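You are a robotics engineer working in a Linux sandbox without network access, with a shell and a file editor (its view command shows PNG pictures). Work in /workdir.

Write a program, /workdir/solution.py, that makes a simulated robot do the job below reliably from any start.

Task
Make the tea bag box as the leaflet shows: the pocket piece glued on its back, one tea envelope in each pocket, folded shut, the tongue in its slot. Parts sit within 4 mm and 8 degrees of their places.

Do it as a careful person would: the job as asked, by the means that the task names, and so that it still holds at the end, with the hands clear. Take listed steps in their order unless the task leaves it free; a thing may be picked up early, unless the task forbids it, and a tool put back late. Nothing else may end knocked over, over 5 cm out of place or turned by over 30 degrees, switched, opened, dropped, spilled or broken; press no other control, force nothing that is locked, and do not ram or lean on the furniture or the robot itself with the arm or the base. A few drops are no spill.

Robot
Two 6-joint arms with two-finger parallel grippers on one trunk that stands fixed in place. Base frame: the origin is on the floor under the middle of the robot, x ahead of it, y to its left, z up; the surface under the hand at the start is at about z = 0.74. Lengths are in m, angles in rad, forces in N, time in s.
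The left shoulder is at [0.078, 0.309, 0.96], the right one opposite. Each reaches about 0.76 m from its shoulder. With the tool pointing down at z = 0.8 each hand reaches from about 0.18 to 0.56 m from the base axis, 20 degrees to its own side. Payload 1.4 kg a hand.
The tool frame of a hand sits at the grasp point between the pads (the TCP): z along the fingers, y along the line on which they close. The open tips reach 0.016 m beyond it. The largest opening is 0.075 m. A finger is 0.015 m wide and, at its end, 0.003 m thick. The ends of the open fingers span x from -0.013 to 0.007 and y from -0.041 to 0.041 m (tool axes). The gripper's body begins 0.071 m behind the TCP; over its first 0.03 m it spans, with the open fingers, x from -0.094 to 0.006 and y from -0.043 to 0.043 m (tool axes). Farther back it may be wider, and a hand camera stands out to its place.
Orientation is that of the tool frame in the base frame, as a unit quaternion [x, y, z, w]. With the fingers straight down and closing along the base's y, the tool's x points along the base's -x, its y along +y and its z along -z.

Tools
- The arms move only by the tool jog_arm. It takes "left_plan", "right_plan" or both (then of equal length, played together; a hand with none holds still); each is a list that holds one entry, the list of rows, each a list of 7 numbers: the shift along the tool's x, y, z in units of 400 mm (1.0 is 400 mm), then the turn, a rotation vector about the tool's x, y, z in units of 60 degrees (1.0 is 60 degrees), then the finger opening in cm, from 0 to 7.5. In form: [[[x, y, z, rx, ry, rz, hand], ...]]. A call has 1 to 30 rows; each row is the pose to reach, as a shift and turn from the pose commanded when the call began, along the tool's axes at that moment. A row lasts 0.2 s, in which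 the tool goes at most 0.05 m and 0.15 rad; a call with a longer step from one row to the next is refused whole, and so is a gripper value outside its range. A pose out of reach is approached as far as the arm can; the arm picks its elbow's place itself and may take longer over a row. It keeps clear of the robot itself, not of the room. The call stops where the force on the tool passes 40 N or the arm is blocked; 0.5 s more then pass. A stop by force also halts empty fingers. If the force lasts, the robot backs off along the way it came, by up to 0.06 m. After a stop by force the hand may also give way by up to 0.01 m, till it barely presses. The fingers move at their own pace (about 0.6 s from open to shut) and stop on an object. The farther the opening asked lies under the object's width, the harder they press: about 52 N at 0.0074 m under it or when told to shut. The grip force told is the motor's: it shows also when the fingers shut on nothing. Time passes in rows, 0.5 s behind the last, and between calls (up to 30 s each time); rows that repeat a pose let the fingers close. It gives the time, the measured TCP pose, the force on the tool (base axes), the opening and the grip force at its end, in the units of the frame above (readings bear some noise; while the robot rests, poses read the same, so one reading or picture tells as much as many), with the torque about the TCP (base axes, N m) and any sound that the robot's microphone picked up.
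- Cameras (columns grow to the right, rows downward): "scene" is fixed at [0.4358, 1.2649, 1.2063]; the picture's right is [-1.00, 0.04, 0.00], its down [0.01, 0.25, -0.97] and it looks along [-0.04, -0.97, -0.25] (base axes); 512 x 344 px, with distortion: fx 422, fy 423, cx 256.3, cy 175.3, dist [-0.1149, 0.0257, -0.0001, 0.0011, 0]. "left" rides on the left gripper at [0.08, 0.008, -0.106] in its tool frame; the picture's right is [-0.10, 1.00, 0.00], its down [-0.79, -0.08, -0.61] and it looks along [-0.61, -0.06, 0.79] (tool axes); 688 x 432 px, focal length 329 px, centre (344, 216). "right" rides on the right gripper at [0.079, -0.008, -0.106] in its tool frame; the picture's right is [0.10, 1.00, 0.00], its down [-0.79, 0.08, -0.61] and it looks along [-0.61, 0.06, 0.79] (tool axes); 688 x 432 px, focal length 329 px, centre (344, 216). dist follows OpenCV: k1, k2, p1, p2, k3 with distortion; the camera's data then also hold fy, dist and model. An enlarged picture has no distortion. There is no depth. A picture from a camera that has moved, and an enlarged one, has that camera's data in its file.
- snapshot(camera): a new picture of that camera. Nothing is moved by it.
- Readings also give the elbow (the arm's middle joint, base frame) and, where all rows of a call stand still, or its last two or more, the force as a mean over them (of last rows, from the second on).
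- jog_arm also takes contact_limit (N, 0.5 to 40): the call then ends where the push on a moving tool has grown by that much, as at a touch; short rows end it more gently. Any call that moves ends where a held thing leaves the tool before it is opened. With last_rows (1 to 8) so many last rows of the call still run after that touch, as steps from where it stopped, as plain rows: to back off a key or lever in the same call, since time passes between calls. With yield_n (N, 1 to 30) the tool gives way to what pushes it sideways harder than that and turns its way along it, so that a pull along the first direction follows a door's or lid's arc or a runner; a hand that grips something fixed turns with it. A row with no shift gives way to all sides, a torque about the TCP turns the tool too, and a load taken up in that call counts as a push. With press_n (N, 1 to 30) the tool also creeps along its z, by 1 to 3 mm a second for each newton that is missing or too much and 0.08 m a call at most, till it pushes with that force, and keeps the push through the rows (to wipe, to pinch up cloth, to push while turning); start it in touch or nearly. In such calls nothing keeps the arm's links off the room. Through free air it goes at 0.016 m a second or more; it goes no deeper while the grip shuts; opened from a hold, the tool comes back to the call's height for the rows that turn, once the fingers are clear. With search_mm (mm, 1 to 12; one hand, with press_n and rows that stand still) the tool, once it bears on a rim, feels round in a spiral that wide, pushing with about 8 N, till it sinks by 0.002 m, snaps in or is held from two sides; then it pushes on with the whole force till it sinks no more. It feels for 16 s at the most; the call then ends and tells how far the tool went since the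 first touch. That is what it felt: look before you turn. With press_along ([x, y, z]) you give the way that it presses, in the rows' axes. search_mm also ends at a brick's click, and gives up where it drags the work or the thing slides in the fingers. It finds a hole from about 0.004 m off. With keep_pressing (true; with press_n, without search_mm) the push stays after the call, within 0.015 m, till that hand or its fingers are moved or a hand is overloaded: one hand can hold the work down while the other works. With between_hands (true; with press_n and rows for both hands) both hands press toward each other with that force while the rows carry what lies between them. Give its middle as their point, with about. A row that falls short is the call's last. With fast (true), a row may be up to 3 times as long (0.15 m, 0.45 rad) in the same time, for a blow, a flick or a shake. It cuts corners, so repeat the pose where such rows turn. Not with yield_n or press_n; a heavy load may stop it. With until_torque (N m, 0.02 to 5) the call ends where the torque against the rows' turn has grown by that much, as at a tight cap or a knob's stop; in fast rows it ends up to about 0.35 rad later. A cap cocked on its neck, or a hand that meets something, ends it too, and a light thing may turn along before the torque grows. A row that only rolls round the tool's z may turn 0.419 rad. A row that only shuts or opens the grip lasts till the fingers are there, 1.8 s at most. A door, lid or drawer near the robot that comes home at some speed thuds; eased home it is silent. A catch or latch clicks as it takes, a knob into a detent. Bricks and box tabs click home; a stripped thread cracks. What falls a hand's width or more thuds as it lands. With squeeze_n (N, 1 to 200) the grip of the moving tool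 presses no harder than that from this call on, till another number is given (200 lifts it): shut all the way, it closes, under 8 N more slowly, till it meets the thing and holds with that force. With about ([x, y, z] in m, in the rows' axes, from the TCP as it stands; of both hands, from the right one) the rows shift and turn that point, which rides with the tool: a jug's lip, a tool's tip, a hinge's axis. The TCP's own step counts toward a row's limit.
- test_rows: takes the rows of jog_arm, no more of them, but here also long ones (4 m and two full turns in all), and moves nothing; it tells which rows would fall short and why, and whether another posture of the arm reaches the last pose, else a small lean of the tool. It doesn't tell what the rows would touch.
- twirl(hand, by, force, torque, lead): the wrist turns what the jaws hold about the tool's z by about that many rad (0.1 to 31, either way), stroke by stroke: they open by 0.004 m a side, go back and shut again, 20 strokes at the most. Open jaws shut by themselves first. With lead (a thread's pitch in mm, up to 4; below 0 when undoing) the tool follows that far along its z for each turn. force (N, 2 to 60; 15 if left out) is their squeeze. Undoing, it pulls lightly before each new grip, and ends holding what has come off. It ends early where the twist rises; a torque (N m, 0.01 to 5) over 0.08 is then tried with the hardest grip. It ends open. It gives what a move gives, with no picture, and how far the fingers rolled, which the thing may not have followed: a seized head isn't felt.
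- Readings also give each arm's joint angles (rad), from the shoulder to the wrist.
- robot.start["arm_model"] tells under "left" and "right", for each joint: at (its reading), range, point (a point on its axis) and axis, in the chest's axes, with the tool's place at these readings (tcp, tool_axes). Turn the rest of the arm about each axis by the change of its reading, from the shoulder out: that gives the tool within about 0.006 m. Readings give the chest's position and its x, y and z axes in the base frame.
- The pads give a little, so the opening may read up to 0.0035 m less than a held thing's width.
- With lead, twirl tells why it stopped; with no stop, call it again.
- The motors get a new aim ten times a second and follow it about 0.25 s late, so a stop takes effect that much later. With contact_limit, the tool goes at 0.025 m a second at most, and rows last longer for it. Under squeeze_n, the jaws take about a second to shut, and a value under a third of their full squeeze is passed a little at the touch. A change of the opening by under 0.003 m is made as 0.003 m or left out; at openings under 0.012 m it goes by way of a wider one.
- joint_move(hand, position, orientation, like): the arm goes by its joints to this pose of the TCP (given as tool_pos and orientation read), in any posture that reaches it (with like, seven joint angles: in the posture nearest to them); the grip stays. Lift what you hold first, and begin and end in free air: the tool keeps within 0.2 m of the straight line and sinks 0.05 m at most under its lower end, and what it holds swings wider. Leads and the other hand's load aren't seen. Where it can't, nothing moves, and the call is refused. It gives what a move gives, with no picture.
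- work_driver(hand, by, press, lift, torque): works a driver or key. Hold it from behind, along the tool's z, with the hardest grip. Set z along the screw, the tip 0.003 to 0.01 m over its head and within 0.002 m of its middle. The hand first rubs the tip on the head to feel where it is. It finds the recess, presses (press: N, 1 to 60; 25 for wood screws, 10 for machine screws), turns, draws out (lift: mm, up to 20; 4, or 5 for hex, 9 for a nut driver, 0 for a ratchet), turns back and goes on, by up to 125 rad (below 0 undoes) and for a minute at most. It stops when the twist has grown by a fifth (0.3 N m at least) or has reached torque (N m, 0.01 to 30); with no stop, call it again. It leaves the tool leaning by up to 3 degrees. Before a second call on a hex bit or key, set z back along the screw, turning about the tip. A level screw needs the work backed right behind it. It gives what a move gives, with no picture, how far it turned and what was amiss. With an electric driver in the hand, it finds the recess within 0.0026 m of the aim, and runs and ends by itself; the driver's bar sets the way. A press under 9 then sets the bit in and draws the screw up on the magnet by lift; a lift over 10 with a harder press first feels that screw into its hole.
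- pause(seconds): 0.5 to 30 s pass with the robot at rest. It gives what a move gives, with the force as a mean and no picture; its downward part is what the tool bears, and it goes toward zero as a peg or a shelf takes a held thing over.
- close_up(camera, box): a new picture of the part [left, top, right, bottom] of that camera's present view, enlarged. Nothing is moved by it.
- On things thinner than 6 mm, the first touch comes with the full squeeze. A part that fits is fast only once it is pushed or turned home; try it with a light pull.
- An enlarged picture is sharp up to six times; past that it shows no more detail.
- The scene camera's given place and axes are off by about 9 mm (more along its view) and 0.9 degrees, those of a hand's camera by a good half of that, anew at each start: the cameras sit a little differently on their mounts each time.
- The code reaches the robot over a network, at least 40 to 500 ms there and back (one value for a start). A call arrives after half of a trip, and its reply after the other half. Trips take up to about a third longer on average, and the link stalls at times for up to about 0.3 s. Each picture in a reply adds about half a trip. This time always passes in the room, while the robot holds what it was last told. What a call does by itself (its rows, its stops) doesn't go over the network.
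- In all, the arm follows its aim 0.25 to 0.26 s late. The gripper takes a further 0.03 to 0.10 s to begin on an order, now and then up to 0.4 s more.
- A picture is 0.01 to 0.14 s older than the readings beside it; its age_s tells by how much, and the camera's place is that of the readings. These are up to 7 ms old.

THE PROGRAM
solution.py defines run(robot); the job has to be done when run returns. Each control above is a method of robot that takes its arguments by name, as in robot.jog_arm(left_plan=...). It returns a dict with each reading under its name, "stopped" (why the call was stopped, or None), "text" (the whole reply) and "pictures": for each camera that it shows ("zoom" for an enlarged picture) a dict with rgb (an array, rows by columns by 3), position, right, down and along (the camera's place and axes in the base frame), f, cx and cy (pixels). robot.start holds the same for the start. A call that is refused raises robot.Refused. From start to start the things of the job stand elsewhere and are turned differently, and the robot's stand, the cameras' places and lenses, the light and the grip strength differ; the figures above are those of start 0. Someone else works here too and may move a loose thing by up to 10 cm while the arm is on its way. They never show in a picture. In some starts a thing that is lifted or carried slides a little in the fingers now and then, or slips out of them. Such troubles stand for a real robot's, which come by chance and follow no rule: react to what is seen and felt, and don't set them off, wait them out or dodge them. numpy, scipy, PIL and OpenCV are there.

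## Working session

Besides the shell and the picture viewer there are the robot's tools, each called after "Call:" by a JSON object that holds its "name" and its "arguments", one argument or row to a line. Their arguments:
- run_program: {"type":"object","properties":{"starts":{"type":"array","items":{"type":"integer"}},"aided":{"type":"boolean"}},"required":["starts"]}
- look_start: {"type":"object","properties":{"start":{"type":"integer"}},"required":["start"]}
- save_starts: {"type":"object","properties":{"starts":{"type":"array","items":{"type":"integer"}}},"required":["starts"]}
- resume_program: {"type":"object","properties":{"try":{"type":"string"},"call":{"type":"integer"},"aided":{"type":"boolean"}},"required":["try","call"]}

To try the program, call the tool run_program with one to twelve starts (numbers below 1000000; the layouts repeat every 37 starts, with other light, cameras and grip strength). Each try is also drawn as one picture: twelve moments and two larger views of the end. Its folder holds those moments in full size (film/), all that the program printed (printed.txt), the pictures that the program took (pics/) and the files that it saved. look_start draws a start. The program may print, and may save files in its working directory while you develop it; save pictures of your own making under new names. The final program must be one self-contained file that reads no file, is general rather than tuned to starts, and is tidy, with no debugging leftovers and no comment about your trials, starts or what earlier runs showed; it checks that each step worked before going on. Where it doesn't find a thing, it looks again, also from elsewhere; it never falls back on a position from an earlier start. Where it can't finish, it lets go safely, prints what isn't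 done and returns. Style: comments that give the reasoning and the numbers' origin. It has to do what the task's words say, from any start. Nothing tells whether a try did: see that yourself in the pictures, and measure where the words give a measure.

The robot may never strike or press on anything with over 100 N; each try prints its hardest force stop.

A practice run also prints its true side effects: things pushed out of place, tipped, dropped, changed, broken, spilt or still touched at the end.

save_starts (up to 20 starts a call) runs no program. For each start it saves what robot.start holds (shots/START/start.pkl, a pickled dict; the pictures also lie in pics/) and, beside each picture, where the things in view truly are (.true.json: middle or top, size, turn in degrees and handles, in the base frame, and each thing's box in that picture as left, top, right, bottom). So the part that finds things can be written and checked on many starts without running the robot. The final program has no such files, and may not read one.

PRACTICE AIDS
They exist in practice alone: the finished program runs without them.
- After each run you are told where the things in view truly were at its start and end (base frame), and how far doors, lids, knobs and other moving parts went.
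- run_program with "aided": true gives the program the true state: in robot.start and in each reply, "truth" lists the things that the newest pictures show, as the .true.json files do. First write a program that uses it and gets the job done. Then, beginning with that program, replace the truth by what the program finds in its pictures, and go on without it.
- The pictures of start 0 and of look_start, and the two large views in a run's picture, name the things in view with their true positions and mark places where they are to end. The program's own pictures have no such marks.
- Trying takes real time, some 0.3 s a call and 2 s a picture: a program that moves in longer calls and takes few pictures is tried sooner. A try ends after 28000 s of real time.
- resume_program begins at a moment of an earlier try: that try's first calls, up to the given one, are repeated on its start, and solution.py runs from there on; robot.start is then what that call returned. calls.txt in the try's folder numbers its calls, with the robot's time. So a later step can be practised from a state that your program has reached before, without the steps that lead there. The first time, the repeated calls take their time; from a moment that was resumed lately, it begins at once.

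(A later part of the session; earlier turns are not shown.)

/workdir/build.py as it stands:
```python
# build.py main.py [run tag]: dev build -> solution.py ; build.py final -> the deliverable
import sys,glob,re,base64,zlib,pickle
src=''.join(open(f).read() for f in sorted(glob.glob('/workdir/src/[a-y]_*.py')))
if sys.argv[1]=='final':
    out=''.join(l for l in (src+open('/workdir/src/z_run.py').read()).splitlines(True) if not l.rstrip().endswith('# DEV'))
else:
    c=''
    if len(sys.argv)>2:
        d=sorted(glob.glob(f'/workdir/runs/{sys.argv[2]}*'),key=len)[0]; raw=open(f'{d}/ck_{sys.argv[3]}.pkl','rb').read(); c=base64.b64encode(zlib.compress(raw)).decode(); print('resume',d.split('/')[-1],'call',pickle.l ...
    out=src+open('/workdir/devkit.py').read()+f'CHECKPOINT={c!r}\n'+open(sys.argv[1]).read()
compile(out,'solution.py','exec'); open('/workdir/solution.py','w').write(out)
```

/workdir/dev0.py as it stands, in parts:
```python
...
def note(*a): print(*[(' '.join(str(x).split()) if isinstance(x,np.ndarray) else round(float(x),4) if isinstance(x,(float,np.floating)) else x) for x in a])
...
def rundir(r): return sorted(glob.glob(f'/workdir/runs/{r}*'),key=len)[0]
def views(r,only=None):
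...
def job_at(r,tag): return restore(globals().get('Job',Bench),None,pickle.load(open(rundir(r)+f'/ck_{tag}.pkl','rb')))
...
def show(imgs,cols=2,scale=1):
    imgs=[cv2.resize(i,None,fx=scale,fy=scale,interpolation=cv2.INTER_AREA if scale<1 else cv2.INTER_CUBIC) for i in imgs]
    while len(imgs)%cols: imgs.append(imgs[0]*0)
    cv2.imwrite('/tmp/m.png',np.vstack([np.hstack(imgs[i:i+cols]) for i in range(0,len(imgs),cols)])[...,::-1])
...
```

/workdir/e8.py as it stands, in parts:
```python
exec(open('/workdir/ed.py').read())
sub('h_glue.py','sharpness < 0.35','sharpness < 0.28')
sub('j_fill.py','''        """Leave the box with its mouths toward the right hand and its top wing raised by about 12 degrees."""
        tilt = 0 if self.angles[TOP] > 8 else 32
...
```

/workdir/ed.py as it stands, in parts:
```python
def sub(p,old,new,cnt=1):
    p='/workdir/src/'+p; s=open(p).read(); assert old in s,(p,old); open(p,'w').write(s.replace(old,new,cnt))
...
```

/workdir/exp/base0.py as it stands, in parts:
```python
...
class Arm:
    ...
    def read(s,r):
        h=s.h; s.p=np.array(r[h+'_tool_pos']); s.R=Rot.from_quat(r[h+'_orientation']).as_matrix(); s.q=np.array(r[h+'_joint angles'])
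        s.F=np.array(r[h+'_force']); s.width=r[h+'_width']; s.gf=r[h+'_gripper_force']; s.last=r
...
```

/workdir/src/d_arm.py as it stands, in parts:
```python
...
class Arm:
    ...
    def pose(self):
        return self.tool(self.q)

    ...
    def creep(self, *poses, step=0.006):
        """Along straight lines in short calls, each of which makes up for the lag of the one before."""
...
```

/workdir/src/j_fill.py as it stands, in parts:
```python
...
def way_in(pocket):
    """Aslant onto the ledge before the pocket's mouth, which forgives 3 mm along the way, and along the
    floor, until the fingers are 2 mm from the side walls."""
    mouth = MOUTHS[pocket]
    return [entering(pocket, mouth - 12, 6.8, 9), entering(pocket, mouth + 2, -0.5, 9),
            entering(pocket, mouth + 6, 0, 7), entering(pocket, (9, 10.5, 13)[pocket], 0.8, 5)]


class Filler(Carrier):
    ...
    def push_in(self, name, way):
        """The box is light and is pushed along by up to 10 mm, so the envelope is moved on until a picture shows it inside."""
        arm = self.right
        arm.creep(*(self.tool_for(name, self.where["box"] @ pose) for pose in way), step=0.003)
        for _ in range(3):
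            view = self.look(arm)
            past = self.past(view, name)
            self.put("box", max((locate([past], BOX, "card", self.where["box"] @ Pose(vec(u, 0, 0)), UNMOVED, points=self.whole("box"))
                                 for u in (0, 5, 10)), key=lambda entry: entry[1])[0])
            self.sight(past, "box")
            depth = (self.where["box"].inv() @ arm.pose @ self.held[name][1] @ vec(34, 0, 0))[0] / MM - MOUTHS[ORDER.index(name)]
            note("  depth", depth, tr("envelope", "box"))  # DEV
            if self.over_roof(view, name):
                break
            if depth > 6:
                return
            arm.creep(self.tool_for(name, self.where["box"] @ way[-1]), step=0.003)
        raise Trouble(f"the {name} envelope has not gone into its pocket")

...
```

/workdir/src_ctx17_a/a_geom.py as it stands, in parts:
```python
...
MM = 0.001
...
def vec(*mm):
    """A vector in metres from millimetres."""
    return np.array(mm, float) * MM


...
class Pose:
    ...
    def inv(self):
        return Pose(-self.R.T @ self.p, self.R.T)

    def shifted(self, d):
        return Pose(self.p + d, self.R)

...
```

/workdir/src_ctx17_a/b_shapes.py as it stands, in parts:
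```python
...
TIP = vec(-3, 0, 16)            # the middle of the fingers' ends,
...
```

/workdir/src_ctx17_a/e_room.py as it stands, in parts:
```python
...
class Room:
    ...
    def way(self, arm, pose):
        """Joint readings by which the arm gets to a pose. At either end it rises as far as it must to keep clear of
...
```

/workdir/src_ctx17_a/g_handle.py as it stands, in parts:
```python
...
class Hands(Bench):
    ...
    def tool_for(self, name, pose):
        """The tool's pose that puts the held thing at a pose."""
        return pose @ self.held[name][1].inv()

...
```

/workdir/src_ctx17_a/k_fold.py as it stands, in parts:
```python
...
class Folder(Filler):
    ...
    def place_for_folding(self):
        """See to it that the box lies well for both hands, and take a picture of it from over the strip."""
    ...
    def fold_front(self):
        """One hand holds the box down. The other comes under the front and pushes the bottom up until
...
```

```bash
cd /workdir && cat > t106.py <<'E'
exec(open('dev0.py').read())
V=views('099_start15',(756,769,774,779)); W=views('099_start5',(705,718))
show([v.rgb[60:400,120:600] for v in list(V.values())+list(W.values())],3,1.1)
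E
python3 t106.py; for r in runs/09[679]_*; do echo -n "${r#runs/} "; grep -A1 "  depth" $r/out.txt | grep "depth" | awk '{printf "%s(", substr($4,1,4); for(i=5;i<=NF;i++) if ($i ~ /\]\//) {n=split($i,a,"/"); printf "%s:%s ", substr(a[1],2,2), a[3]}; printf ") "}'; echo; done
```

```text
096_start0 6.05(41:0 49:2 82:90 82:90 ) 7.38(41:1 47:3 58:3 82:90 ) 7.40(41:0 47:3 54:1 66:3 ) 
096_start1 14.0(41:0 50:4 82:90 82:90 ) 9.39(41:0 46:2 58:4 82:90 ) 6.53(41:0 46:2 54:2 67:4 ) 
096_start10 7.30(44:1 52:1 82:90 82:90 ) 10.7(41:0 47:3 58:1 82:90 ) 7.16(41:0 47:3 54:1 67:1 ) 
096_start11 
096_start12 12.9(41:0 50:4 82:90 82:90 ) 9.76(41:0 47:3 58:4 82:90 ) 8.11(41:0 46:2 53:1 66:2 ) 
096_start13 12.4(41:0 49:3 82:90 82:90 ) 8.69(41:0 47:3 57:3 82:90 ) 8.79(41:0 47:3 54:1 65:3 ) 
096_start16 
096_start2 12.0(41:0 49:3 82:90 82:90 ) 9.69(41:0 46:3 58:4 82:90 ) 6.35(41:0 46:2 54:2 67:4 ) 
096_start6 12.6(41:0 48:3 82:90 82:90 ) 4.90(41:0 46:3 56:4 82:90 ) 9.83(42:0 48:3 59:3 82:90 ) 6.35(41:0 46:2 54:1 66:1 ) 
096_start9 
097_start11 15.9(41:0 49:4 82:90 82:90 ) 10.0(41:0 47:2 59:4 82:90 ) 7.63(41:0 46:2 53:2 67:4 ) 
097_start14 9.72(42:1 50:3 82:90 82:90 ) 9.10(42:1 47:2 59:3 82:90 ) 5.51(41:0 46:1 51:1 66:4 ) 8.44(41:0 46:1 51:1 67:3 ) 
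097_start15 7.94(42:1 50:3 82:90 ) 7.39(41:0 47:3 58:3 ) 5.29(41:0 47:3 54:2 66:4 ) 6.86(42:1 48:3 55:1 69:4 ) 
097_start16 13.6(41:0 49:3 82:90 82:90 ) 9.38(41:0 46:2 58:3 82:90 ) 7.06(41:0 46:2 53:2 66:3 ) 
097_start17 10.9(41:0 49:3 82:90 82:90 ) 11.5(41:0 47:3 59:5 82:90 ) 8.59(41:0 47:3 54:1 67:3 ) 
097_start18 
097_start19 10.9(41:0 49:3 82:90 82:90 ) 10.8(41:0 47:3 58:2 82:90 ) 7.17(41:0 47:3 54:1 67:2 ) 
097_start9 11.8(41:0 49:3 82:90 82:90 ) 11.6(41:0 47:3 59:5 82:90 ) 5.84(41:0 47:3 54:1 68:3 ) 6.54(42:1 48:3 55:1 68:3 ) 
099_start14 8.90(41:0 50:4 82:90 82:90 ) 7.79(41:0 47:3 59:3 82:90 ) 6.84(41:0 47:3 54:1 67:4 ) 
099_start15 7.49(41:0 50:5 82:90 ) 9.83(41:0 47:3 58:4 ) 3.73(41:0 47:3 54:1 67:3 ) 3.75(45:1 52:5 58:1 71:2 ) 3.77(45:1 52:5 59:1 72:4 ) 
099_start18 10.1(41:0 49:3 82:90 82:90 ) 8.04(41:0 47:3 58:3 82:90 ) 6.88(41:0 47:3 54:1 65:2 ) 
099_start3 11.5(41:0 49:3 82:90 82:90 ) 8.28(41:0 46:2 58:3 82:90 ) 6.59(41:0 46:2 53:2 66:4 ) 
099_start4 14.9(41:0 49:4 82:90 82:90 ) 9.36(41:0 46:2 56:3 82:90 ) 5.86(41:0 46:2 53:2 66:1 ) -4.9(41:0 45:0 52:6 70:1 ) 6.55(41:0 45:0 52:6 70:3 ) 6.75(41:0 45:0 52:6 66:1 ) 
099_start5 10.1(41:0 49:4 82:90 82:90 ) 8.17(41:0 47:3 57:3 82:90 ) 5.41(41:0 47:3 54:1 67:2 ) 5.81(42:0 48:3 55:1 68:2 ) 5.81(44:1 50:4 57:0 70:2 ) 
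099_start7 13.4(41:0 49:4 82:90 82:90 ) 10.0(41:0 47:2 59:4 82:90 ) 7.38(41:0 46:2 53:2 66:4 ) 
099_start8 14.4(41:0 49:3 82:90 82:90 ) 8.93(41:0 47:2 59:3 82:90 ) 7.47(41:0 46:2 53:2 66:2 ) 
```

View /tmp/m.png

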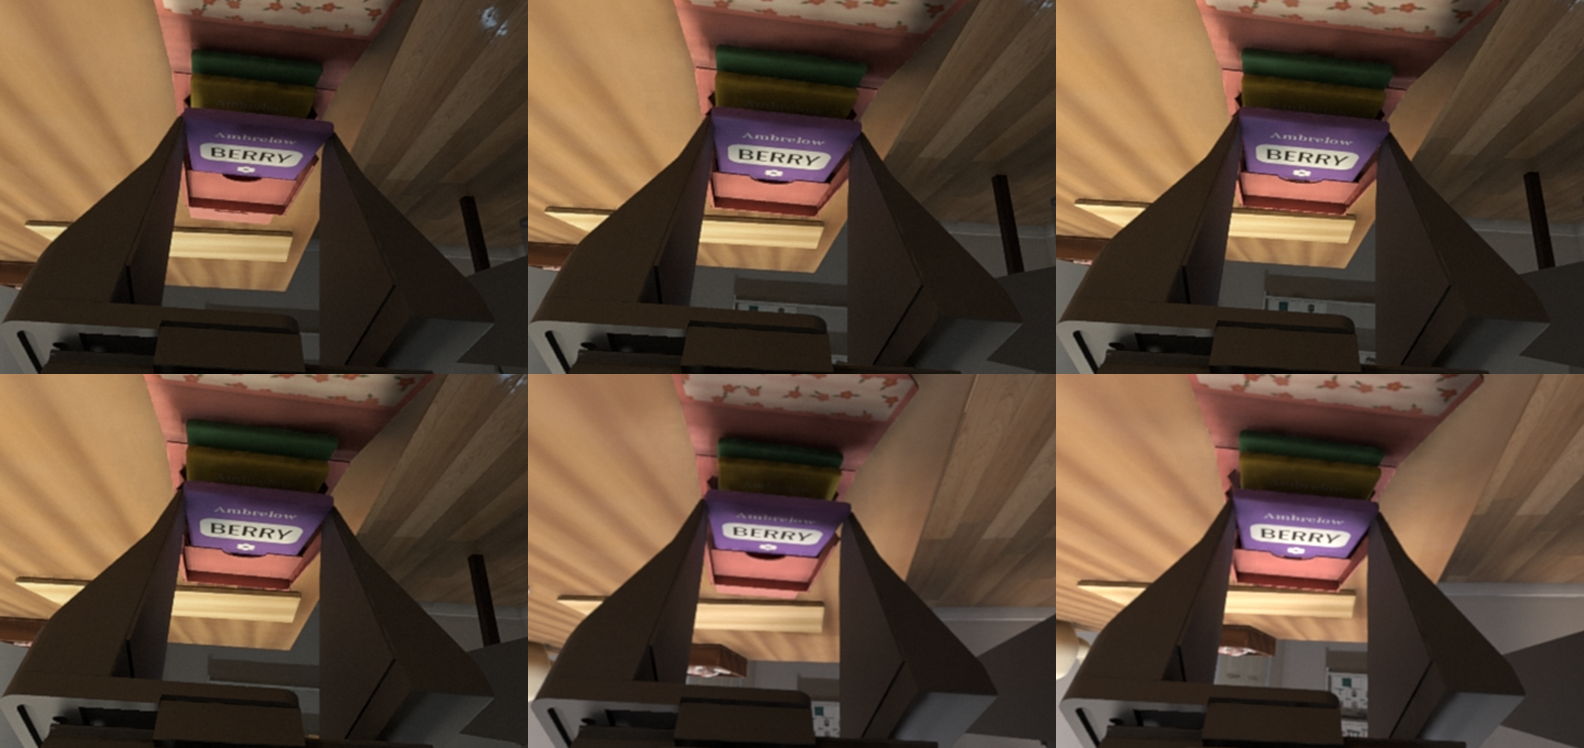

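```bash
cd /workdir && cat > e9.py <<'E'
exec(open('/workdir/ed.py').read())
sub('j_fill.py','''        """The box is light and is pushed along by up to 10 mm, so the envelope is moved on until a picture shows it inside."""''',
'''        """The box is light and is pushed along by up to 10 mm, so a picture has to show the envelope's nose under the
        roof. How far does not matter, since it is slid home later, and more pushing would only wedge it."""''')
sub('j_fill.py','if depth > 6:','if depth > 2.5:')
sub('j_fill.py','(9, 10.5, 13)[pocket], 0.8, 5)','(9, 10.5, 13)[pocket], 0.4, 5)')
sub('j_fill.py','''            arm.creep(self.tool_for(name, self.where["box"] @ way[-1]), step=0.003)
        raise''','''            arm.creep(arm.goal.shifted(self.where["box"].R @ vec(5, 0, -0.5)), step=0.003)
        raise''')
E
python3 e9.py; cat > m44.py <<'E'
def main(job):
    global DEBUG
    DEBUG=True
    job.place_for_folding()
    job.fold_front()
E
python3 build.py m44.py 099_start18 s8; grep -h "holding\|creases" runs/09[679]_*/out.txt | grep -A1 "holding" | grep "creases" | grep -v "\[2[0-9]\.\|\[1[0-9]\." | sed 's/.*deg) //' | cut -c1-150
```

```text
resume 099_start18 call 746
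[89.91 90.91 11.89 2.33 0.83] box=[351.  56. 741.]/-173.0/0 bottom=90.4 front=90.4 flap=1.2 tongue=0.4 top=11.9
[91.49 89.14 12.22 2.97 -0.9 ] box=[313.  64. 741.]/-175.0/0 bottom=92.1 front=88.6 flap=1.2 tongue=0.4 top=12.8
[90.58 89.97 10.17 2.55 -0.42] box=[399. 151. 741.]/1.0/0 bottom=91.7 front=89.1 flap=1.2 tongue=0.0 top=10.2
[88.88 91.64 12.17 1.28 -0.47] box=[372.  26. 741.]/175.0/0 bottom=90.1 front=90.7 flap=0.2 tongue=-0.0 top=12.2
[90.46 90.46 11.23 3.9 -1.99] box=[403.  63. 741.]/8.0/0 bottom=91.2 front=89.6 flap=1.3 tongue=-0.0 top=12.4
[89.58 91.15 11.78 2.52 -1.85] box=[303.  57. 741.]/-175.0/0 bottom=90.6 front=90.2 flap=0.6 tongue=-0.0 top=12.5
[89.15 91.53 12.91 2.71 -0.5 ] box=[351.  66. 741.]/178.0/0 bottom=90.1 front=90.7 flap=1.2 tongue=-0.0 top=13.3
[90.38 90.67 10.77 3.12 -1.92] box=[339. -15. 741.]/-168.0/0 front=90.9 bottom=89.9 flap=0.6 tongue=-0.0 top=12.3
[91.85 88.58 10.07 2.62 -0.77] box=[352.  74. 741.]/-3.0/0 bottom=93.5 front=87.2 flap=1.1 tongue=0.0 top=10.4
[89.46 91.15 12.11 2.42 -2.56] box=[401. -63. 741.]/-164.0/0 bottom=90.6 front=90.2 flap=1.3 tongue=0.3 top=11.9
[90.91 89.89 11.62 2.54 -2.39] box=[394.  12. 741.]/-159.0/0 bottom=91.0 front=89.8 flap=1.2 tongue=-0.0 top=12.0
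[89.77 91.02 12.23 2.64 -1.83] box=[306. 150. 741.]/4.0/0 bottom=90.5 front=90.3 flap=1.2 tongue=-0.0 top=12.3
[89.54 91.27 12.92 2.93 -1.17] box=[370. -56. 741.]/-162.0/0 bottom=90.9 front=89.9 flap=1.3 tongue=0.5 top=13.3
[90.32 90.33 12.45 2.53 -0.85] box=[327.  79. 741.]/-170.0/0 bottom=91.0 front=89.7 flap=1.2 tongue=0.5 top=12.6
[83.27 88.89 9.73 4.12 -0.95] box=[353.  33. 741.]/-12.0/0 front=109.2 bottom=58.7 flap=1.1 tongue=0.3 top=11.9
[45.66 62.9 11.91 4.26 94.33] box=[353.  35. 741.]/-12.0/0 top=13.6 flap=1.4 tongue=94.1 bottom=45.9 front=63.2
[93.28 96.09 12.17 3.3 94.07] box=[352.  38. 741.]/-12.0/0 front=127.0 bottom=20.0 tongue=94.1 flap=1.4 top=13.6
[90.25 90.61 10.23 3.61 -0.3 ] box=[419.  58. 741.]/6.0/0 bottom=92.6 front=88.1 flap=1.2 tongue=-0.0 top=11.2
[90.65 89.93 9.31 2.36 -1.17] box=[339. 131. 741.]/8.0/0 bottom=91.1 front=89.7 flap=1.0 tongue=0.0 top=9.3
[90.54 90.4 11.81 3.74 -0.64] box=[339. -54. 741.]/10.0/0 bottom=91.0 front=89.8 flap=1.3 tongue=-0.0 top=13.0
[90.05 90.48 11.81 2.17 -1.24] box=[352.   1. 741.]/-169.0/0 bottom=91.4 front=89.4 flap=1.1 tongue=0.0 top=11.5
```

Call:
{"name": "resume_program", "arguments": {
  "try": "099_start18",
  "call": 746,
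  "aided": true
}}

```text
start 18: the program ran to its end; ended at 948 s after 97 calls; force stops 0; side effects: cozy front is still touched; picture: runs/100_start18/film.png
truly, at the start (base frame, m): tea bag box middle [0.357, 0.061, 0.741], turned 107.0 degrees; pleated pocket piece middle [0.279, 0.31, 0.792], turned -74.0 degrees; tea envelope middle [0.41, -0.249, 0.782], turned -99.0 degrees; tea envelope middle [0.233, -0.22, 0.782], turned -99.0 degrees; tea envelope middle [0.322, -0.235, 0.782], turned -99.0 degrees; sachet board middle [0.322, -0.235, 0.753], turned -99.0 degrees; tea bag box top middle [0.294, 0.042, 0.741], turned to 0.0 degrees (shut 90.0, open 0.0); tea bag box flap middle [0.261, 0.032, 0.741], turned to 0.0 degrees (shut 90.0, open 0.0); tea bag box tongue middle [0.242, 0.026, 0.741], turned to 0.0 degrees (shut 90.0, open 0.0); tea bag box bottom middle [0.419, 0.08, 0.741], turned to 0.0 degrees (shut 90.0, open 0.0); tea bag box front middle [0.48, 0.099, 0.741], turned to 0.0 degrees (shut 90.0, open 0.0); craft glue middle [0.417, 0.349, 0.814], turned -74.0 degrees; glue board middle [0.335, 0.326, 0.765], turned -74.0 degrees; leaflet middle [0.664, -0.002, 0.873], turned -98.0 degrees
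truly, at the end (base frame, m): tea bag box middle [0.353, 0.032, 0.741], turned -12.0 degrees; pleated pocket piece middle [0.354, 0.032, 0.759], turned -12.0 degrees; tea envelope middle [0.349, 0.024, 0.745], turned -12.0 degrees; tea envelope middle [0.349, 0.024, 0.754], turned -12.0 degrees; tea envelope middle [0.351, 0.023, 0.763], turned -12.0 degrees; tea bag box front middle [0.35, 0.022, 0.778], turned to 103.6 degrees (shut 90.0, open 0.0); tea bag box bottom middle [0.342, -0.017, 0.759], turned to 75.4 degrees (shut 90.0, open 0.0); tea bag box flap middle [0.374, 0.13, 0.752], turned to 1.1 degrees (shut 90.0, open 0.0); tea bag box tongue middle [0.378, 0.148, 0.757], turned to 0.3 degrees (shut 90.0, open 0.0); tea bag box top middle [0.367, 0.097, 0.745], turned to 11.9 degrees (shut 90.0, open 0.0); glue board middle [0.335, 0.326, 0.765], turned -74.0 degrees; sachet board middle [0.322, -0.235, 0.753], turned -99.0 degrees; craft glue middle [0.416, 0.348, 0.814], turned -74.0 degrees; leaflet middle [0.664, -0.002, 0.873], turned -98.0 degrees
truly, parts that move: tea bag box top turns from 90 (shut) to 0 (open) degrees: 0 at the start, 0 to 30.3 on the way, 11.9 at the end; tea bag box flap turns from 90 (shut) to 0 (open) degrees: 0 at the start, 0 to 1.4 on the way, 1.1 at the end; tea bag box tongue turns from 90 (shut) to 0 (open) degrees: 0 at the start, 0 to 0.3 on the way, 0.3 at the end; tea bag box bottom turns from 90 (shut) to 0 (open) degrees: 0 at the start, 0 to 90.9 on the way, 75.4 at the end; tea bag box front turns from 90 (shut) to 0 (open) degrees: 0 at the start, 0 to 103.8 on the way, 103.6 at the end
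```

```bash
cd /workdir && cut -c1-200 runs/100_start18/out.txt; cat > t107.py <<'E'
exec(open('dev0.py').read())
lg=pickle.load(open(rundir('100_start18')+'/log.pkl','rb')); job=job_at('099_start18','s8'); arm=job.right; box=job.where['box']
for n,name,kw,r in lg['log']:
    if name=='jog_arm' and 'right_plan' in kw and n>800:
        arm.note(r); print(n,np.round(box.inv()@arm.pose@TIP/MM,1),np.round(box.R.T@arm.force,1),np.round(arm.q,2))
fs=sorted(glob.glob(rundir('100_start18')+'/pics/*right.png'))
show([cv2.imread(f)[...,::-1] for f in fs[-16:]],4,.55)
E
python3 t107.py
```

```text
#751 t883   sight box 0.9642 ([348.8  28.8 742.8] mm, [  -0.3    0.1 -102.6] deg) [0.44 0.22 0.34]
#751 t883   creases 0.9725 ([348.8  28.8 742.9] mm, [  -0.4    0.1 -102.6] deg) [22.95 1.76 10.84 3.82 -1.4 ] box=[353.  33. 741.]/-12.0/0 top=11.9 flap=1.2 tongue=0.3 bottom=25.3 front=0.4
#762 t894   holding left [ 1.31 -0.65 -1.8 ] [-1.7 1.8 5.9]
#765 t896   creases 0.9579 ([346.9  26.8 741.5] mm, [  -0.1    0.1 -102.7] deg) [23.77 1.88 11.07 3.66 -1.59] box=[353.  32. 741.]/-12.0/0 top=11.9 flap=1.2 tongue=0.3 bottom=25.3 front=0.4
#771 t902 [11.77 1.88] 70.0 box=[353.  32. 741.]/-12.0/0 top=11.9 flap=1.2 front=0.4 tongue=0.3 bottom=25.3 [ 0. -0.2 0.3]
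#774 t904 [20.27 2.88] 70.0 box=[353.  32. 741.]/-12.0/0 top=11.9 front=0.4 flap=1.2 tongue=0.3 bottom=25.3 [ 0.7 0.7 -1.2]
#777 t906 [28.77 3.88] 70.0 box=[353.  32. 741.]/-12.0/0 top=11.9 front=0.8 flap=1.2 tongue=0.3 bottom=29.8 [-0.4 0. -1.6]
#780 t908 [37.52 4.47] 70.0 box=[353.  32. 741.]/-12.0/0 top=11.9 front=2.7 flap=1.2 tongue=0.3 bottom=37.6 [-0.3 -0.5 -1.1]
#783 t910 [46.26 5.05] 70.0 box=[353.  32. 741.]/-12.0/0 top=11.9 front=4.7 flap=1.2 tongue=0.3 bottom=45.5 [ 0.3 -0.9 -1.5]
#786 t912 [55.01 5.64] 70.0 box=[353.  32. 741.]/-12.0/0 top=11.9 front=6.1 flap=1.2 tongue=0.3 bottom=54.2 [ 0.3 -0.1 -1.1]
#789 t914 [63.76 6.23] 70.0 box=[353.  32. 741.]/-12.0/0 top=11.9 front=7.1 flap=1.2 tongue=0.3 bottom=63.0 [-1.3 -1. -1.2]
#792 t916 [72.51 6.82] 70.0 box=[353.  32. 741.]/-12.0/0 top=11.9 front=7.0 flap=1.2 tongue=0.3 bottom=72.0 [-2.3 -1.2 0.9]
#795 t918 [81.25 7.41] 70.0 box=[353.  32. 741.]/-12.0/0 top=11.9 front=6.9 flap=1.2 tongue=0.3 bottom=80.9 [-1.6 -0.1 1.1]
#798 t920 [90. 8.] 70.0 box=[353.  32. 741.]/-12.0/0 top=11.9 front=6.8 flap=1.2 tongue=0.3 bottom=90.1 [-1.5 -1.2 0.7]
#800 t921 [90. 8.8] 60.4 box=[353.  32. 741.]/-12.0/0 top=11.9 front=6.7 flap=1.2 tongue=0.3 bottom=90.9 [ 0.6 -0.6 1.3]
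#802 t922 [90. 9.6] 50.8 box=[353.  32. 741.]/-12.0/0 top=11.9 front=23.0 flap=1.2 tongue=0.3 bottom=83.2 [-0.7 -0.7 3.2]
#804 t924 [90. 10.4] 41.2 box=[353.  32. 741.]/-12.0/0 top=11.9 front=73.6 flap=1.2 tongue=0.3 bottom=48.1 [-0.5 -0.6 2.6]
#806 t924 [90. 11.2] 31.6 box=[353.  32. 741.]/-12.0/0 front=70.5 top=11.9 flap=1.2 bottom=54.7 tongue=0.3 [-0.6 0. 1. ]
#808 t926 [90. 12.] 22.0 box=[353.  32. 741.]/-12.0/0 front=70.4 top=11.9 bottom=59.9 flap=1.2 tongue=0.3 [-2.2 -1.8 2.1]
#810 t926 [90. 21.2] 21.6 box=[353.  32. 741.]/-12.0/0 front=67.6 top=11.9 bottom=63.8 flap=1.2 tongue=0.3 [-1.9 -0.8 1.3]
#812 t927 [90. 30.4] 21.2 box=[353.  32. 741.]/-12.0/0 front=68.6 top=11.9 bottom=68.2 flap=1.2 tongue=0.3 [ 0.1 -1.2 1.4]
#814 t928 [90. 39.6] 20.8 box=[353.  32. 741.]/-12.0/0 top=11.9 front=74.9 bottom=69.9 flap=1.2 tongue=0.3 [-1.9 -0.9 2.2]
#816 t929 [90. 48.8] 20.4 box=[353.  32. 741.]/-12.0/0 top=11.9 front=77.8 bottom=72.5 flap=1.2 tongue=0.3 [-1.3 -1. 1.9]
#818 t930 [90. 58.] 20.0 box=[353.  32. 741.]/-12.0/0 top=11.9 front=84.7 bottom=71.7 flap=1.2 tongue=0.3 [-1.5 -1.1 1.7]
#820 t930 [90. 64.67] 20.0 box=[353.  32. 741.]/-12.0/0 top=11.9 front=88.3 bottom=74.3 flap=1.2 tongue=0.3 [-1.2 -0.6 1.3]
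#822 t931 [90. 71.33] 20.0 box=[353.  32. 741.]/-12.0/0 top=11.9 front=92.7 bottom=75.0 flap=1.2 tongue=0.3 [-1.5 0. 1.1]
#824 t932 [90. 78.] 20.0 box=[353.  32. 741.]/-12.0/0 top=11.9 front=93.9 bottom=76.6 flap=1.2 tongue=0.3 [0.5 0.1 2.3]
#839 t944   holding right [-3.06 -1.67 -1.63] [-1.9 -6.1 9.9]
#843 t948   creases 0.9121 ([348.6  28.4 743.7] mm, [  -0.5    0.3 -102.6] deg) [86.58 94.7 10.03 4.11 -1.08] box=[353.  32. 741.]/-12.0/0 front=103.6 bottom=75.4 flap=1.1 tongue=0.3 top=11.9
#843 t948 end cpu 2.4339
801 [36.9  0.6 92.6] [ 0.9 -0.5  3.2] [ 0.49  0.41  2.2  -0.05  0.97  0.83]
803 [42.5 -1.6 77.4] [ 0.7 -0.4  2.6] [ 0.48  0.44  2.21 -0.05  0.99  0.83]
805 [45.8 -1.8 66.1] [ 0.1 -0.6  1. ] [ 0.48  0.47  2.22 -0.08  0.99  0.82]
807 [47.4 -1.6 55.8] [ 2.3 -1.8  2.1] [ 0.48  0.5   2.24 -0.13  0.99  0.82]
809 [44.  -0.4 56.1] [ 1.2 -1.7  1.3] [ 0.48  0.51  2.23 -0.13  0.99  0.82]
811 [39.5 -1.9 54.8] [1.2 0.4 1.4] [ 0.49  0.52  2.22 -0.14  0.99  0.82]
813 [36.2 -1.9 52.3] [ 1.3 -1.7  2.2] [ 0.5   0.53  2.21 -0.15  0.99  0.83]
815 [33.4 -1.9 50.9] [ 1.3 -1.1  1.9] [ 0.5   0.54  2.2  -0.16  0.99  0.84]
817 [32.4 -1.8 48.2] [ 1.4 -1.2  1.7] [ 0.51  0.55  2.2  -0.17  0.99  0.84]
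819 [30.3 -0.7 46.2] [ 0.9 -1.   1.3] [ 0.51  0.56  2.21 -0.21  0.99  0.86]
821 [29.8  1.1 44.1] [ 0.3 -1.5  1.1] [ 0.5   0.58  2.21 -0.24  0.99  0.86]
823 [28.9  0.8 43.1] [-0.2  0.5  2.3] [ 0.5   0.59  2.23 -0.28  0.97  0.86]
825 [28.4 -0.  43.3] [-0.9  0.7  1.3] [ 0.5   0.59  2.23 -0.28  0.97  0.87]
826 [28.  -0.8 42.8] [ 1.  -1.   1.3] [ 0.5   0.59  2.22 -0.28  0.96  0.87]
827 [27.9 -0.8 42.8] [ 0.7 -1.7  1.5] [ 0.5   0.59  2.22 -0.28  0.96  0.87]
828 [28.1 -0.6 43. ] [-0.5  0.7  0.9] [ 0.5   0.59  2.23 -0.28  0.97  0.87]
829 [28.8 -1.7 42.7] [ 0.5 -0.3 -0.7] [ 0.5   0.59  2.23 -0.27  0.97  0.87]
830 [28.2 -1.  43. ] [-0.8 -1.1  1. ] [ 0.5   0.59  2.22 -0.27  0.97  0.86]
831 [28.2 -0.8 42.8] [ 0.6 -1.2  0.1] [ 0.5   0.59  2.22 -0.27  0.97  0.86]
832 [28.5 -1.1 41.2] [ 0.  -0.5  1.4] [ 0.5   0.59  2.22 -0.28  0.97  0.87]
833 [28.1 -1.8 39.2] [-0.   0.6  1.7] [ 0.5   0.6   2.22 -0.28  0.97  0.87]
834 [27.6 -1.7 38.9] [ 0.9 -1.9  2.1] [ 0.5   0.61  2.22 -0.29  0.96  0.87]
835 [26.7 -2.5 38.6] [-0.3 -0.4  3.2] [ 0.5   0.61  2.22 -0.3   0.95  0.87]
836 [26.5 -2.8 38.4] [ 1.4 -0.7  4.5] [ 0.5   0.62  2.22 -0.31  0.95  0.87]
837 [25.3 -3.  38.6] [0.9 0.5 4.5] [ 0.5   0.62  2.22 -0.31  0.94  0.87]
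838 [25.3 -3.1 38.2] [3.  0.3 6.2] [ 0.5   0.62  2.22 -0.32  0.94  0.87]
839 [24.9 -3.2 37.8] [ 6.4 -0.6  9.9] [ 0.5   0.63  2.22 -0.32  0.93  0.87]
```

View /workdir/runs/100_start18/film.png

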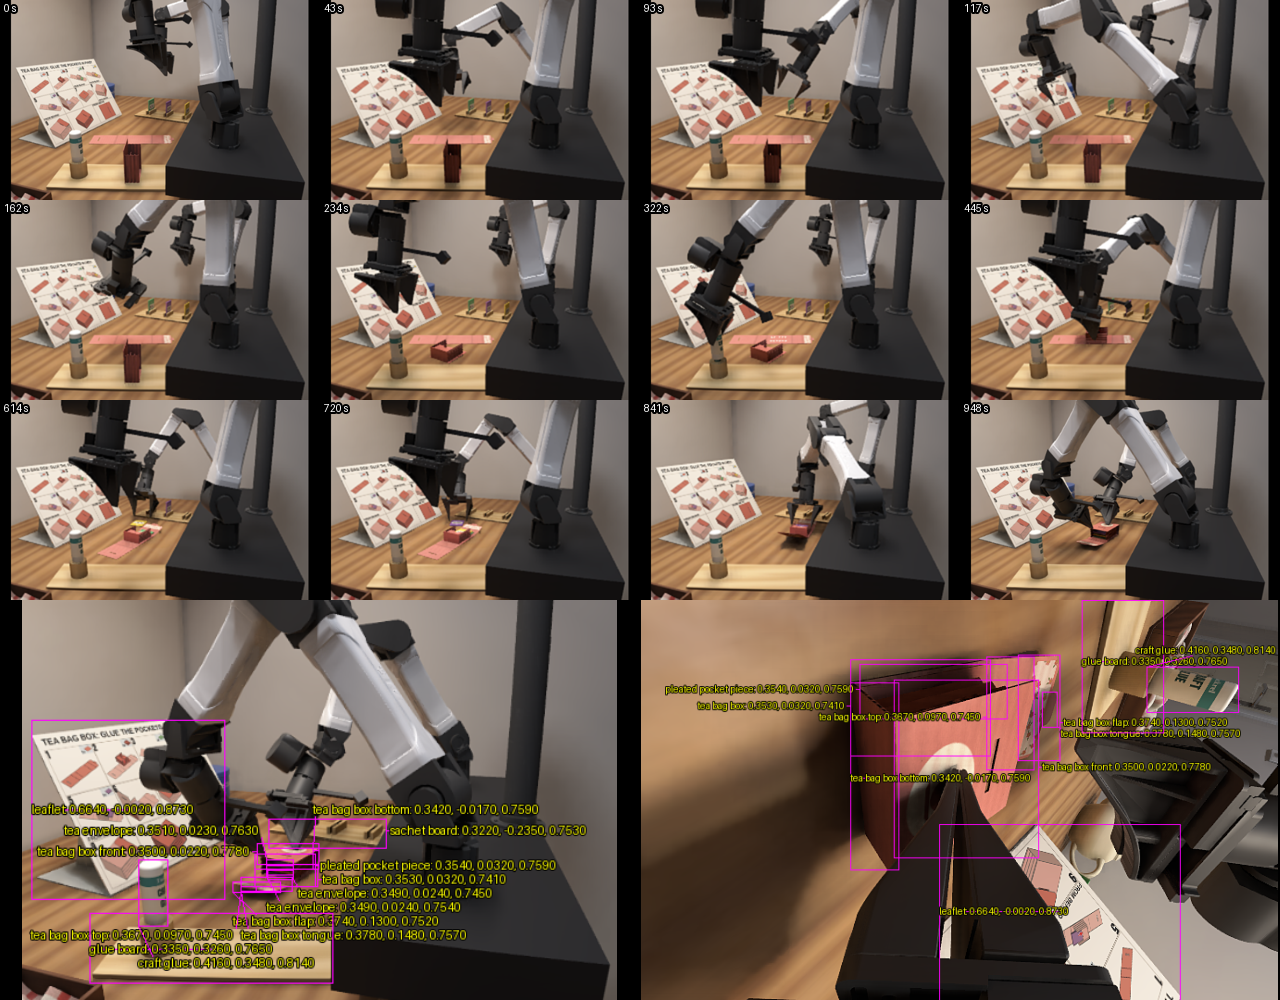

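```bash
cd /workdir && sed -n 1,20p src/f_survey.py; grep -n "def " src/f_survey.py; awk '/def stance/{f=1} f' src/f_survey.py | head -230; awk '/^def locate_box/{f=1} /^def locate_held/{f=0} f' src/c_eyes.py | head -30
```

```text
# ------------------------------------------------------------------------------------------------
# Finding the things, and calibrating the arms on the flat blank.
# ------------------------------------------------------------------------------------------------
UPRIGHT = about(Y, 90)          # x down, and z (the inside, or the label) level
BOARD_TOP = TABLE + 0.008
# How each thing can stand or lie: its shape and its pose, apart from its place and heading.
STANCES = {
    "box": [(BLANK, Pose(Z * (TABLE + CARD * MM)))],
    "piece": [(PIECE, Pose(Z * (BOARD_TOP + 0.0445), UPRIGHT)), (PIECE, Pose(Z * TABLE))],
    "bottle": [(HOLSTERED, Pose(Z * (BOARD_TOP + 0.012)))],
    "hole": [(HOLE, Pose(Z * (BOARD_TOP + 0.012)))],
    **{colour: [(RACKED, Pose(Z * (BOARD_TOP + 0.034), UPRIGHT)), (ENVELOPE, Pose(Z * (TABLE + 0.0025)))]
       for colour in ORDER}}
COLOURS = {"box": "card", "piece": "card", "bottle": "pale", "hole": "dark", **{colour: colour for colour in ORDER}}


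BLANK_ENDS = [np.array([(u, v, 0) for v in range(-30, 31, 10)]) * MM for u in (-116, FRONT_END)]
BLANK_MARKS = np.array([(u, v, 0) for u in (-116, 25, FRONT_END) for v in (-40, 40)]) * MM
23:def facing(point, R, distance):
32:    def __init__(self, robot):
42:    def stance(self, name, pose):
47:    def model(self, name, pose):
55:    def put(self, name, pose):
64:    def screened(self, view):
75:    def look(self, arm):
78:    def enlarge(self, view, points, camera=None):
86:    def park(self, arm):
90:    def plausible(self, name, p):
102:    def spot(self, view, name, stances=None):
124:    def right_way_round(self, view, pose):
131:    def survey_poses(self, arm):
138:    def find(self, names, arms, untouched=False):
142:        def examine(view):
162:    def sight(self, view, name):
187:    def close_look(self, arm, name):
197:    def find_bottle(self):
205:    def survey(self):
225:    def note_boards(self):
242:    def views_of_blank(self, arm, count):
286:    def fit_errors(self, seen):
294:        def blank_at(x):
297:        def misses(x):
320:    def find_edge(self, views):
332:    def calibrate(self):
    def stance(self, name, pose):
        """The shape that a thing shows in a pose, and the pose set exactly upright or flat."""
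        shape, stance = max(STANCES[name], key=lambda entry: entry[1].R[2] @ pose.R[2])
        return shape, Pose((*pose.p[:2], stance.p[2]), about(Z, heading(pose.R[:, 1]) - 90) @ stance.R)

    def model(self, name, pose):
        """The shape that a thing shows in a pose, and its points."""
        if name == "box":
            shape = BOX if self.glued else BLANK
            return shape, shape.folded(self.angles)
        shape = self.stance(name, pose)[0]
        return shape, shape.points

    def put(self, name, pose):
        """Note where a thing is; None if it is in a hand or has become part of the box."""
        if name in ORDER and pose is not None and pose.R[0, 2] > 0.5:
            pose = pose @ Pose(R=about(X, 180))         # in the rack, the labels face the robot
        self.where[name] = pose
        self.room.blocks.pop(name, None)
        if pose is not None:
            self.room.blocks[name] = block(pose, self.model(name, pose)[1])

    def screened(self, view):
        """A view with the other arm left out."""
        other = self.room.other(view.arm)
        corners = np.array([(x, y, z) for x in (-1, 1) for y in (-1, 1) for z in (-1, 1)]) * 0.85
        for ball in other.balls(other.q)[0]:
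            view.hide(ball[:3] + corners * ball[3])
        near = np.sign((other.pose.inv() @ view.camera.p)[1])
        for side in (near,) if len(other.load) else (1, -1):      # the far finger is behind what the hand holds
            view.hide(other.pose @ finger_points(side, other.width), None, 4)
        return view

    def look(self, arm):
        return self.screened(arm.look())

    def enlarge(self, view, points, camera=None):
        """A close-up of some points of a view, at most six times enlarged."""
        size, pixels = np.array(view.hidden.shape[::-1]), view.pixels(points, camera)
        half = size / 2 * np.clip(np.max((np.ptp(pixels, axis=0) + 16) / size), 1 / 6, 1)
        middle = np.clip((pixels.min(0) + pixels.max(0)) / 2, half, size - half)
        reply = self.robot.close_up(camera=view.arm.hand, box=[int(n) for n in np.r_[middle - half, middle + half]])
        return self.screened(View(view.arm, reply["pictures"]["zoom"], view))

    def park(self, arm):
        """Up and to the arm's own side, with the fingers down."""
        self.room.travel(arm, Pose((0.26, np.sign(arm.chain.base[1]) * 0.39, 0.98), pointing(0, 10)))

    def plausible(self, name, p):
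        """Whether a thing can be at p. At first the glue board is on the blank's left and the rack on
        its right; later nothing is behind the leaflet's foot, whose drawings would pass for parts."""
        if "far side" in self.room.blocks:
            return 0.15 < p[0] < self.room.blocks["far side"][0].p[0] - self.room.blocks["far side"][1][0] - 0.04 and abs(p[1]) < 0.6
        if name == "box" or "box" not in self.where:
            return name == "box" and 0.2 < p[0] < 0.65 and abs(p[1]) < 0.28
        dx, dy = (p - self.where["box"].p)[:2]
        if name == "bottle":
            return "piece" in self.where and 0.06 < np.linalg.norm((p - self.where["piece"].p)[:2]) < 0.25 and -0.1 < dx < 0.2 and 0.14 < dy < 0.42
        return abs(dx) < 0.2 and 0.13 < (dy if name == "piece" else -dy) < 0.42

    def spot(self, view, name, stances=None):
        """(score, pose) of the best match for a thing anywhere in a picture; the score is 0 if none."""
        colour, best = COLOURS[name], (0.0, None)
        mask = view.mask(colour)
        if name == "box" or name in ORDER:             # white labels and the flap's white lining
            mask |= view.mask("white") & cv2.dilate(mask, np.ones((15, 15), np.uint8))
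        for _, stance in stances or STANCES[name]:
            shape, points = self.model(name, stance)
            turns = [0] if name in ("bottle", "hole") else range(0, 180 if name in ORDER else 360, 10)
            tried = []
            for overlap, pose in search(view, shape, points, mask, [stance], turns, lambda p: self.plausible(name, p)):
                if overlap < 0.4 or len(tried) == 4:
                    break
                if any(np.linalg.norm(pose.minus(p) * (20, 20, 20, 1, 1, 1)) < 0.6 for p in tried):
                    continue
                tried.append(pose)
                pose, share = locate([view], shape, colour, pose, ROUGHLY_ON_TABLE, points=points)
                if name != "box" or self.right_way_round(view, pose):
                    score = share * min(1, overlap / 0.7) * min(1, 0.2 + view.shown(pose @ points))
                    best = max(best, (score, pose), key=lambda entry: entry[0])
        return best

    def right_way_round(self, view, pose):
        """The blank's two ends look much alike in outline, but the flap's inside is mostly white."""
        lining = np.array([(u, v, 0) for u in range(-110, -90, 2) for v in range(-30, 31, 2)]) * MM
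        lining = pose @ panel_frames(self.angles)[FLAP + 1] @ lining
        white = sample(view.mask("white"), view.pixels(lining), 0).mean()
        return white > 0.2 * max(view.shown(lining), 0.4) or (self.glued and view.shown(lining) < 0.4)

    def survey_poses(self, arm):
        """Views of the whole table from high up, the likeliest first."""
        side = np.sign(arm.chain.base[1])
        return [Pose((x, side * y, z), pointing(side * yaw, pitch)) for x, y, z, yaw, pitch in (
            (0.28, 0.17, 0.98, 0, 0), (0.34, 0.27, 1.0, 0, 10), (0.25, 0.26, 1.0, -40, -5),
            (0.36, 0.15, 1.0, 35, 5), (0.4, 0.2, 1.02, -20, 20))]

    def find(self, names, arms, untouched=False):
        """Look over the table until each of the named things has been seen well, and then closely at doubtful matches."""
        best = {name: (0.0, None) for name in names}

        def examine(view):
            for name in [name for name in names if best[name][0] < 0.85]:
                best[name] = max(best[name], self.spot(view, name, STANCES[name][:1] if untouched else None), key=lambda entry: entry[0])
                note("  spot", view.arm.hand, name, *best[name])  # DEV
                if best[name][0] > 0.3:
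                    self.put(name, best[name][1])

        for k, arm in itertools.product(range(5), arms):
            if any(score < 0.7 for score, _ in best.values()):
                with contextlib.suppress(Trouble):
                    self.room.travel(arm, self.survey_poses(arm)[k])
                    examine(self.look(arm))
        for name, arm in itertools.product(names, arms):
            if 0.3 < best[name][0] < 0.6:
                with contextlib.suppress(Trouble):
                    examine(self.close_look(arm, name))
        for name, (score, _) in best.items():
            if score <= 0.45:
                raise Trouble(f"the {name} is not to be seen")

    def sight(self, view, name):
        """Bring a thing's pose up to date from a picture; returns how far it was from where it was thought."""
        before = self.where[name]
        shape, points = self.model(name, before)
        pose, share = locate([view], shape, COLOURS[name], self.stance(name, before)[1], points=points)
        for u in (-30, 30, -60, 60) if name == "box" else ():
            if share < 0.9:             # its long sides fit even if it has been moved along them
                other, fits = locate([view], shape, "card", self.stance(name, before)[1] @ Pose(vec(u, 0, 0)), points=points)
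                if fits > share + 0.1:
                    pose, share = other, fits
        if np.linalg.norm(pose.p - before.p) < 0.008 and share > 0.5:
            # It has not been moved, so what this picture leaves open is to stay as it was.
            pose, share = max((pose, share - 0.1), locate([view], shape, COLOURS[name], self.stance(name, before)[1], UNMOVED, points=points),
                              key=lambda entry: entry[1])
        elif share < 0.7:
            score, found = self.spot(view, name)
            if score > max(share, 0.5):
                shape, points = self.model(name, found)
                pose, share = locate([view], shape, COLOURS[name], self.stance(name, found)[1], points=points)
        note("  sight", name, share, pose, pose.minus(before)[:3] / MM)  # DEV
        if share < 0.5:
            raise Trouble(f"the {name} is not where it was")
        self.put(name, pose)
        return np.linalg.norm(self.where[name] @ points - before @ points, axis=1).mean()

    def close_look(self, arm, name):
        """A picture of a thing from close by."""
        points = self.where[name] @ self.model(name, self.where[name])[1]
        middle, beside = (points.min(0) + points.max(0)) / 2, self.room.beside(arm)
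        ahead = heading(middle - arm.chain.base)
        poses = [facing(middle, pointing(ahead + yaw, pitch), distance)
                 for distance in (0.24, 0.28) for yaw in (0, -30, 30, -60, 60) for pitch in (10, 25, 40)]
        self.room.travel(arm, first_good(poses, lambda p: self.room.ease(arm, [p], beside=beside) / 1.5, f"look at the {name}"))
        return self.look(arm)

    def find_bottle(self):
        """The bottle is pale and hard to pick out from afar, so it is first looked at where it should be."""
        self.put("bottle", self.where["bottle"] or self.where["hole"])
        try:
            self.sight(self.close_look(self.left, "bottle"), "bottle")
        except Trouble:
            self.find(["bottle"], [self.left])

    def survey(self):
        """Raise the hands, find the blank, calibrate on it, and then find everything else."""
        for arm in self.arms.values():
            arm.opening = 7.5
            arm.go(arm.pose.shifted(Z * np.clip(0.95 - arm.pose.p[2], 0.001, 0.15)))
        self.find(["box"], [self.left, self.right])
        # Until they have been seen, the things on the boards are given all the space they can be in.
        x, y, _ = self.where["box"].p
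        self.room.blocks.update({"left side": block(Pose(), [(0.2, y + 0.11, 0.7), (1.0, 0.8, 0.87)]),
                                 "right side": block(Pose(), [(0.2, y - 0.11, 0.7), (1.0, -0.8, 0.82)]),
                                 "middle": block(Pose(), [(0.2, -0.8, 0.7), (1.0, 0.8, 0.76)]),
                                 "leaflet": block(Pose((x + 0.17, y, TABLE), about(Y, 25)), [(0, -0.4, 0), (0.3, 0.4, 0.3)])})
        self.calibrate()
        self.find(["piece"], [self.left], True)
        self.put("bottle", Pose((*(self.where["piece"] @ vec(0, 0, -124.6))[:2], BOARD_TOP + 0.012)))      # behind the piece
        self.find_bottle()
        self.find(ORDER, [self.right], True)
        del self.room.blocks["right side"], self.room.blocks["middle"]
        self.note_boards()

    def note_boards(self):
        """The boards (300 x 120 mm) lie under their things. The leaflet's stand (420 mm wide, leaning
        back) and the tea things are behind and beside them; all of that space is left alone."""
        where, blocks = self.where, self.room.blocks
        bottle, far, near = where["bottle"].p, where["green"].p, where["yellow"].p
        glue = Pose((*bottle[:2], TABLE), about(Z, heading(bottle - where["piece"] @ vec(0, 0, 18))))
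        rack = Pose((*(far + near)[:2] / 2, TABLE), about(Z, heading(far - near)))
        blocks["holder"] = block(glue, [vec(-22, -22, 0), vec(22, 22, 50)])
        glue = glue @ Pose(vec(-85, 0, 0))
        blocks["glue board"], blocks["rack"] = block(glue, BOARD.points), block(rack, BOARD.points)
        for u in (-90, 0, 90):
            blocks[f"bars {u}"] = block(rack, [vec(u - 10, -36, 0), vec(u + 10, 36, 26)])
        x, y = (glue.p + rack.p)[:2] / 2
        blocks["leaflet"] = block(Pose((x + 0.17, y - 0.07, TABLE), about(Y, 25)), [(0, -0.25, 0), (0.3, 0.25, 0.3)])
        blocks["far side"] = block(Pose(), [(x + 0.23, -0.7, 0.7), (1.0, 0.8, 0.9)])
        blocks["left side"] = block(Pose(), [(0.2, glue.p[1] + 0.13, 0.7), (1.0, 0.8, 0.80)])

    def views_of_blank(self, arm, count):
        """[(view, the pixels of the blank's marks)], in postures that differ as much as they can. Both ends of
        the blank have to show, and the first view leaves the widest margin round it."""
        beside, view, found, taken = self.room.beside(arm), self.look(arm), [], []
        for k in range(count + 4):
            if k < 2:
                blank, margin = self.where["box"], 18 if k else 45
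                corners = blank @ (np.array([(u, v, 0) for u in (-124 - margin, 173 + margin)
                                             for v in (-40 - margin, 0, 40 + margin)]) * MM)
                poses = [facing(blank @ vec(u, v, 0), pointing(yaw, pitch, roll), distance) for u, v, yaw, pitch, roll, distance
                         in np.random.default_rng(0).uniform((-50, -40, -150, -45, -50, 0.19), (100, 40, 150, 50, 50, 0.35), (2500, 6))]
                # From behind x = 0.18 the plate under the arms would be in the way.
                poses = [p for p in poses if (p @ arm.mount()).p[0] > 0.18 and arm.room(p) > 0.15]
                shown = np.array([view.shown(corners, p @ arm.mount()) for p in poses])
                poses = [(s, p) for s, p in zip(shown, poses)
                         if s > 0.6 and self.room.ease(arm, [p], beside=beside) > 1.5]
                if not poses:
                    raise Trouble(f"the {arm.hand} hand has no room to look at the blank")
                shown, joints = np.array([s for s, _ in poses]), np.array([arm.joints_for(p) for _, p in poses])
            if taken:
                apart = np.linalg.norm((joints[:, None] - taken) * (2, 1.5, 1.5, 1, 1, 0.5), axis=2).min(1)
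                choice = np.argmax(apart * shown ** 3)
            else:
                choice = np.argmax(shown - 0.2 * np.array([p.R[2, 2] for _, p in poses]))
            taken.append(joints[choice])
            try:
                self.room.travel(arm, poses[choice][1])
            except Trouble:
                continue
            view = self.look(arm)
def locate_box(views, pose, angles, spread, slack, reaches=ROUGH):
    """The same for the box, with the angles of its creases, which may be off by about slack (degrees).
    The share is that of the last view."""
    sights = [(v, BOX, "card", lambda x, camera=v.camera: (pose.nudged(x) @ BOX.folded(angles + x[6:]), camera)) for v in views]
    x, shares = fit(sights, np.r_[spread, slack * np.ones(5)], reaches)
    return pose.nudged(x), angles + x[6:], shares[-1]
```

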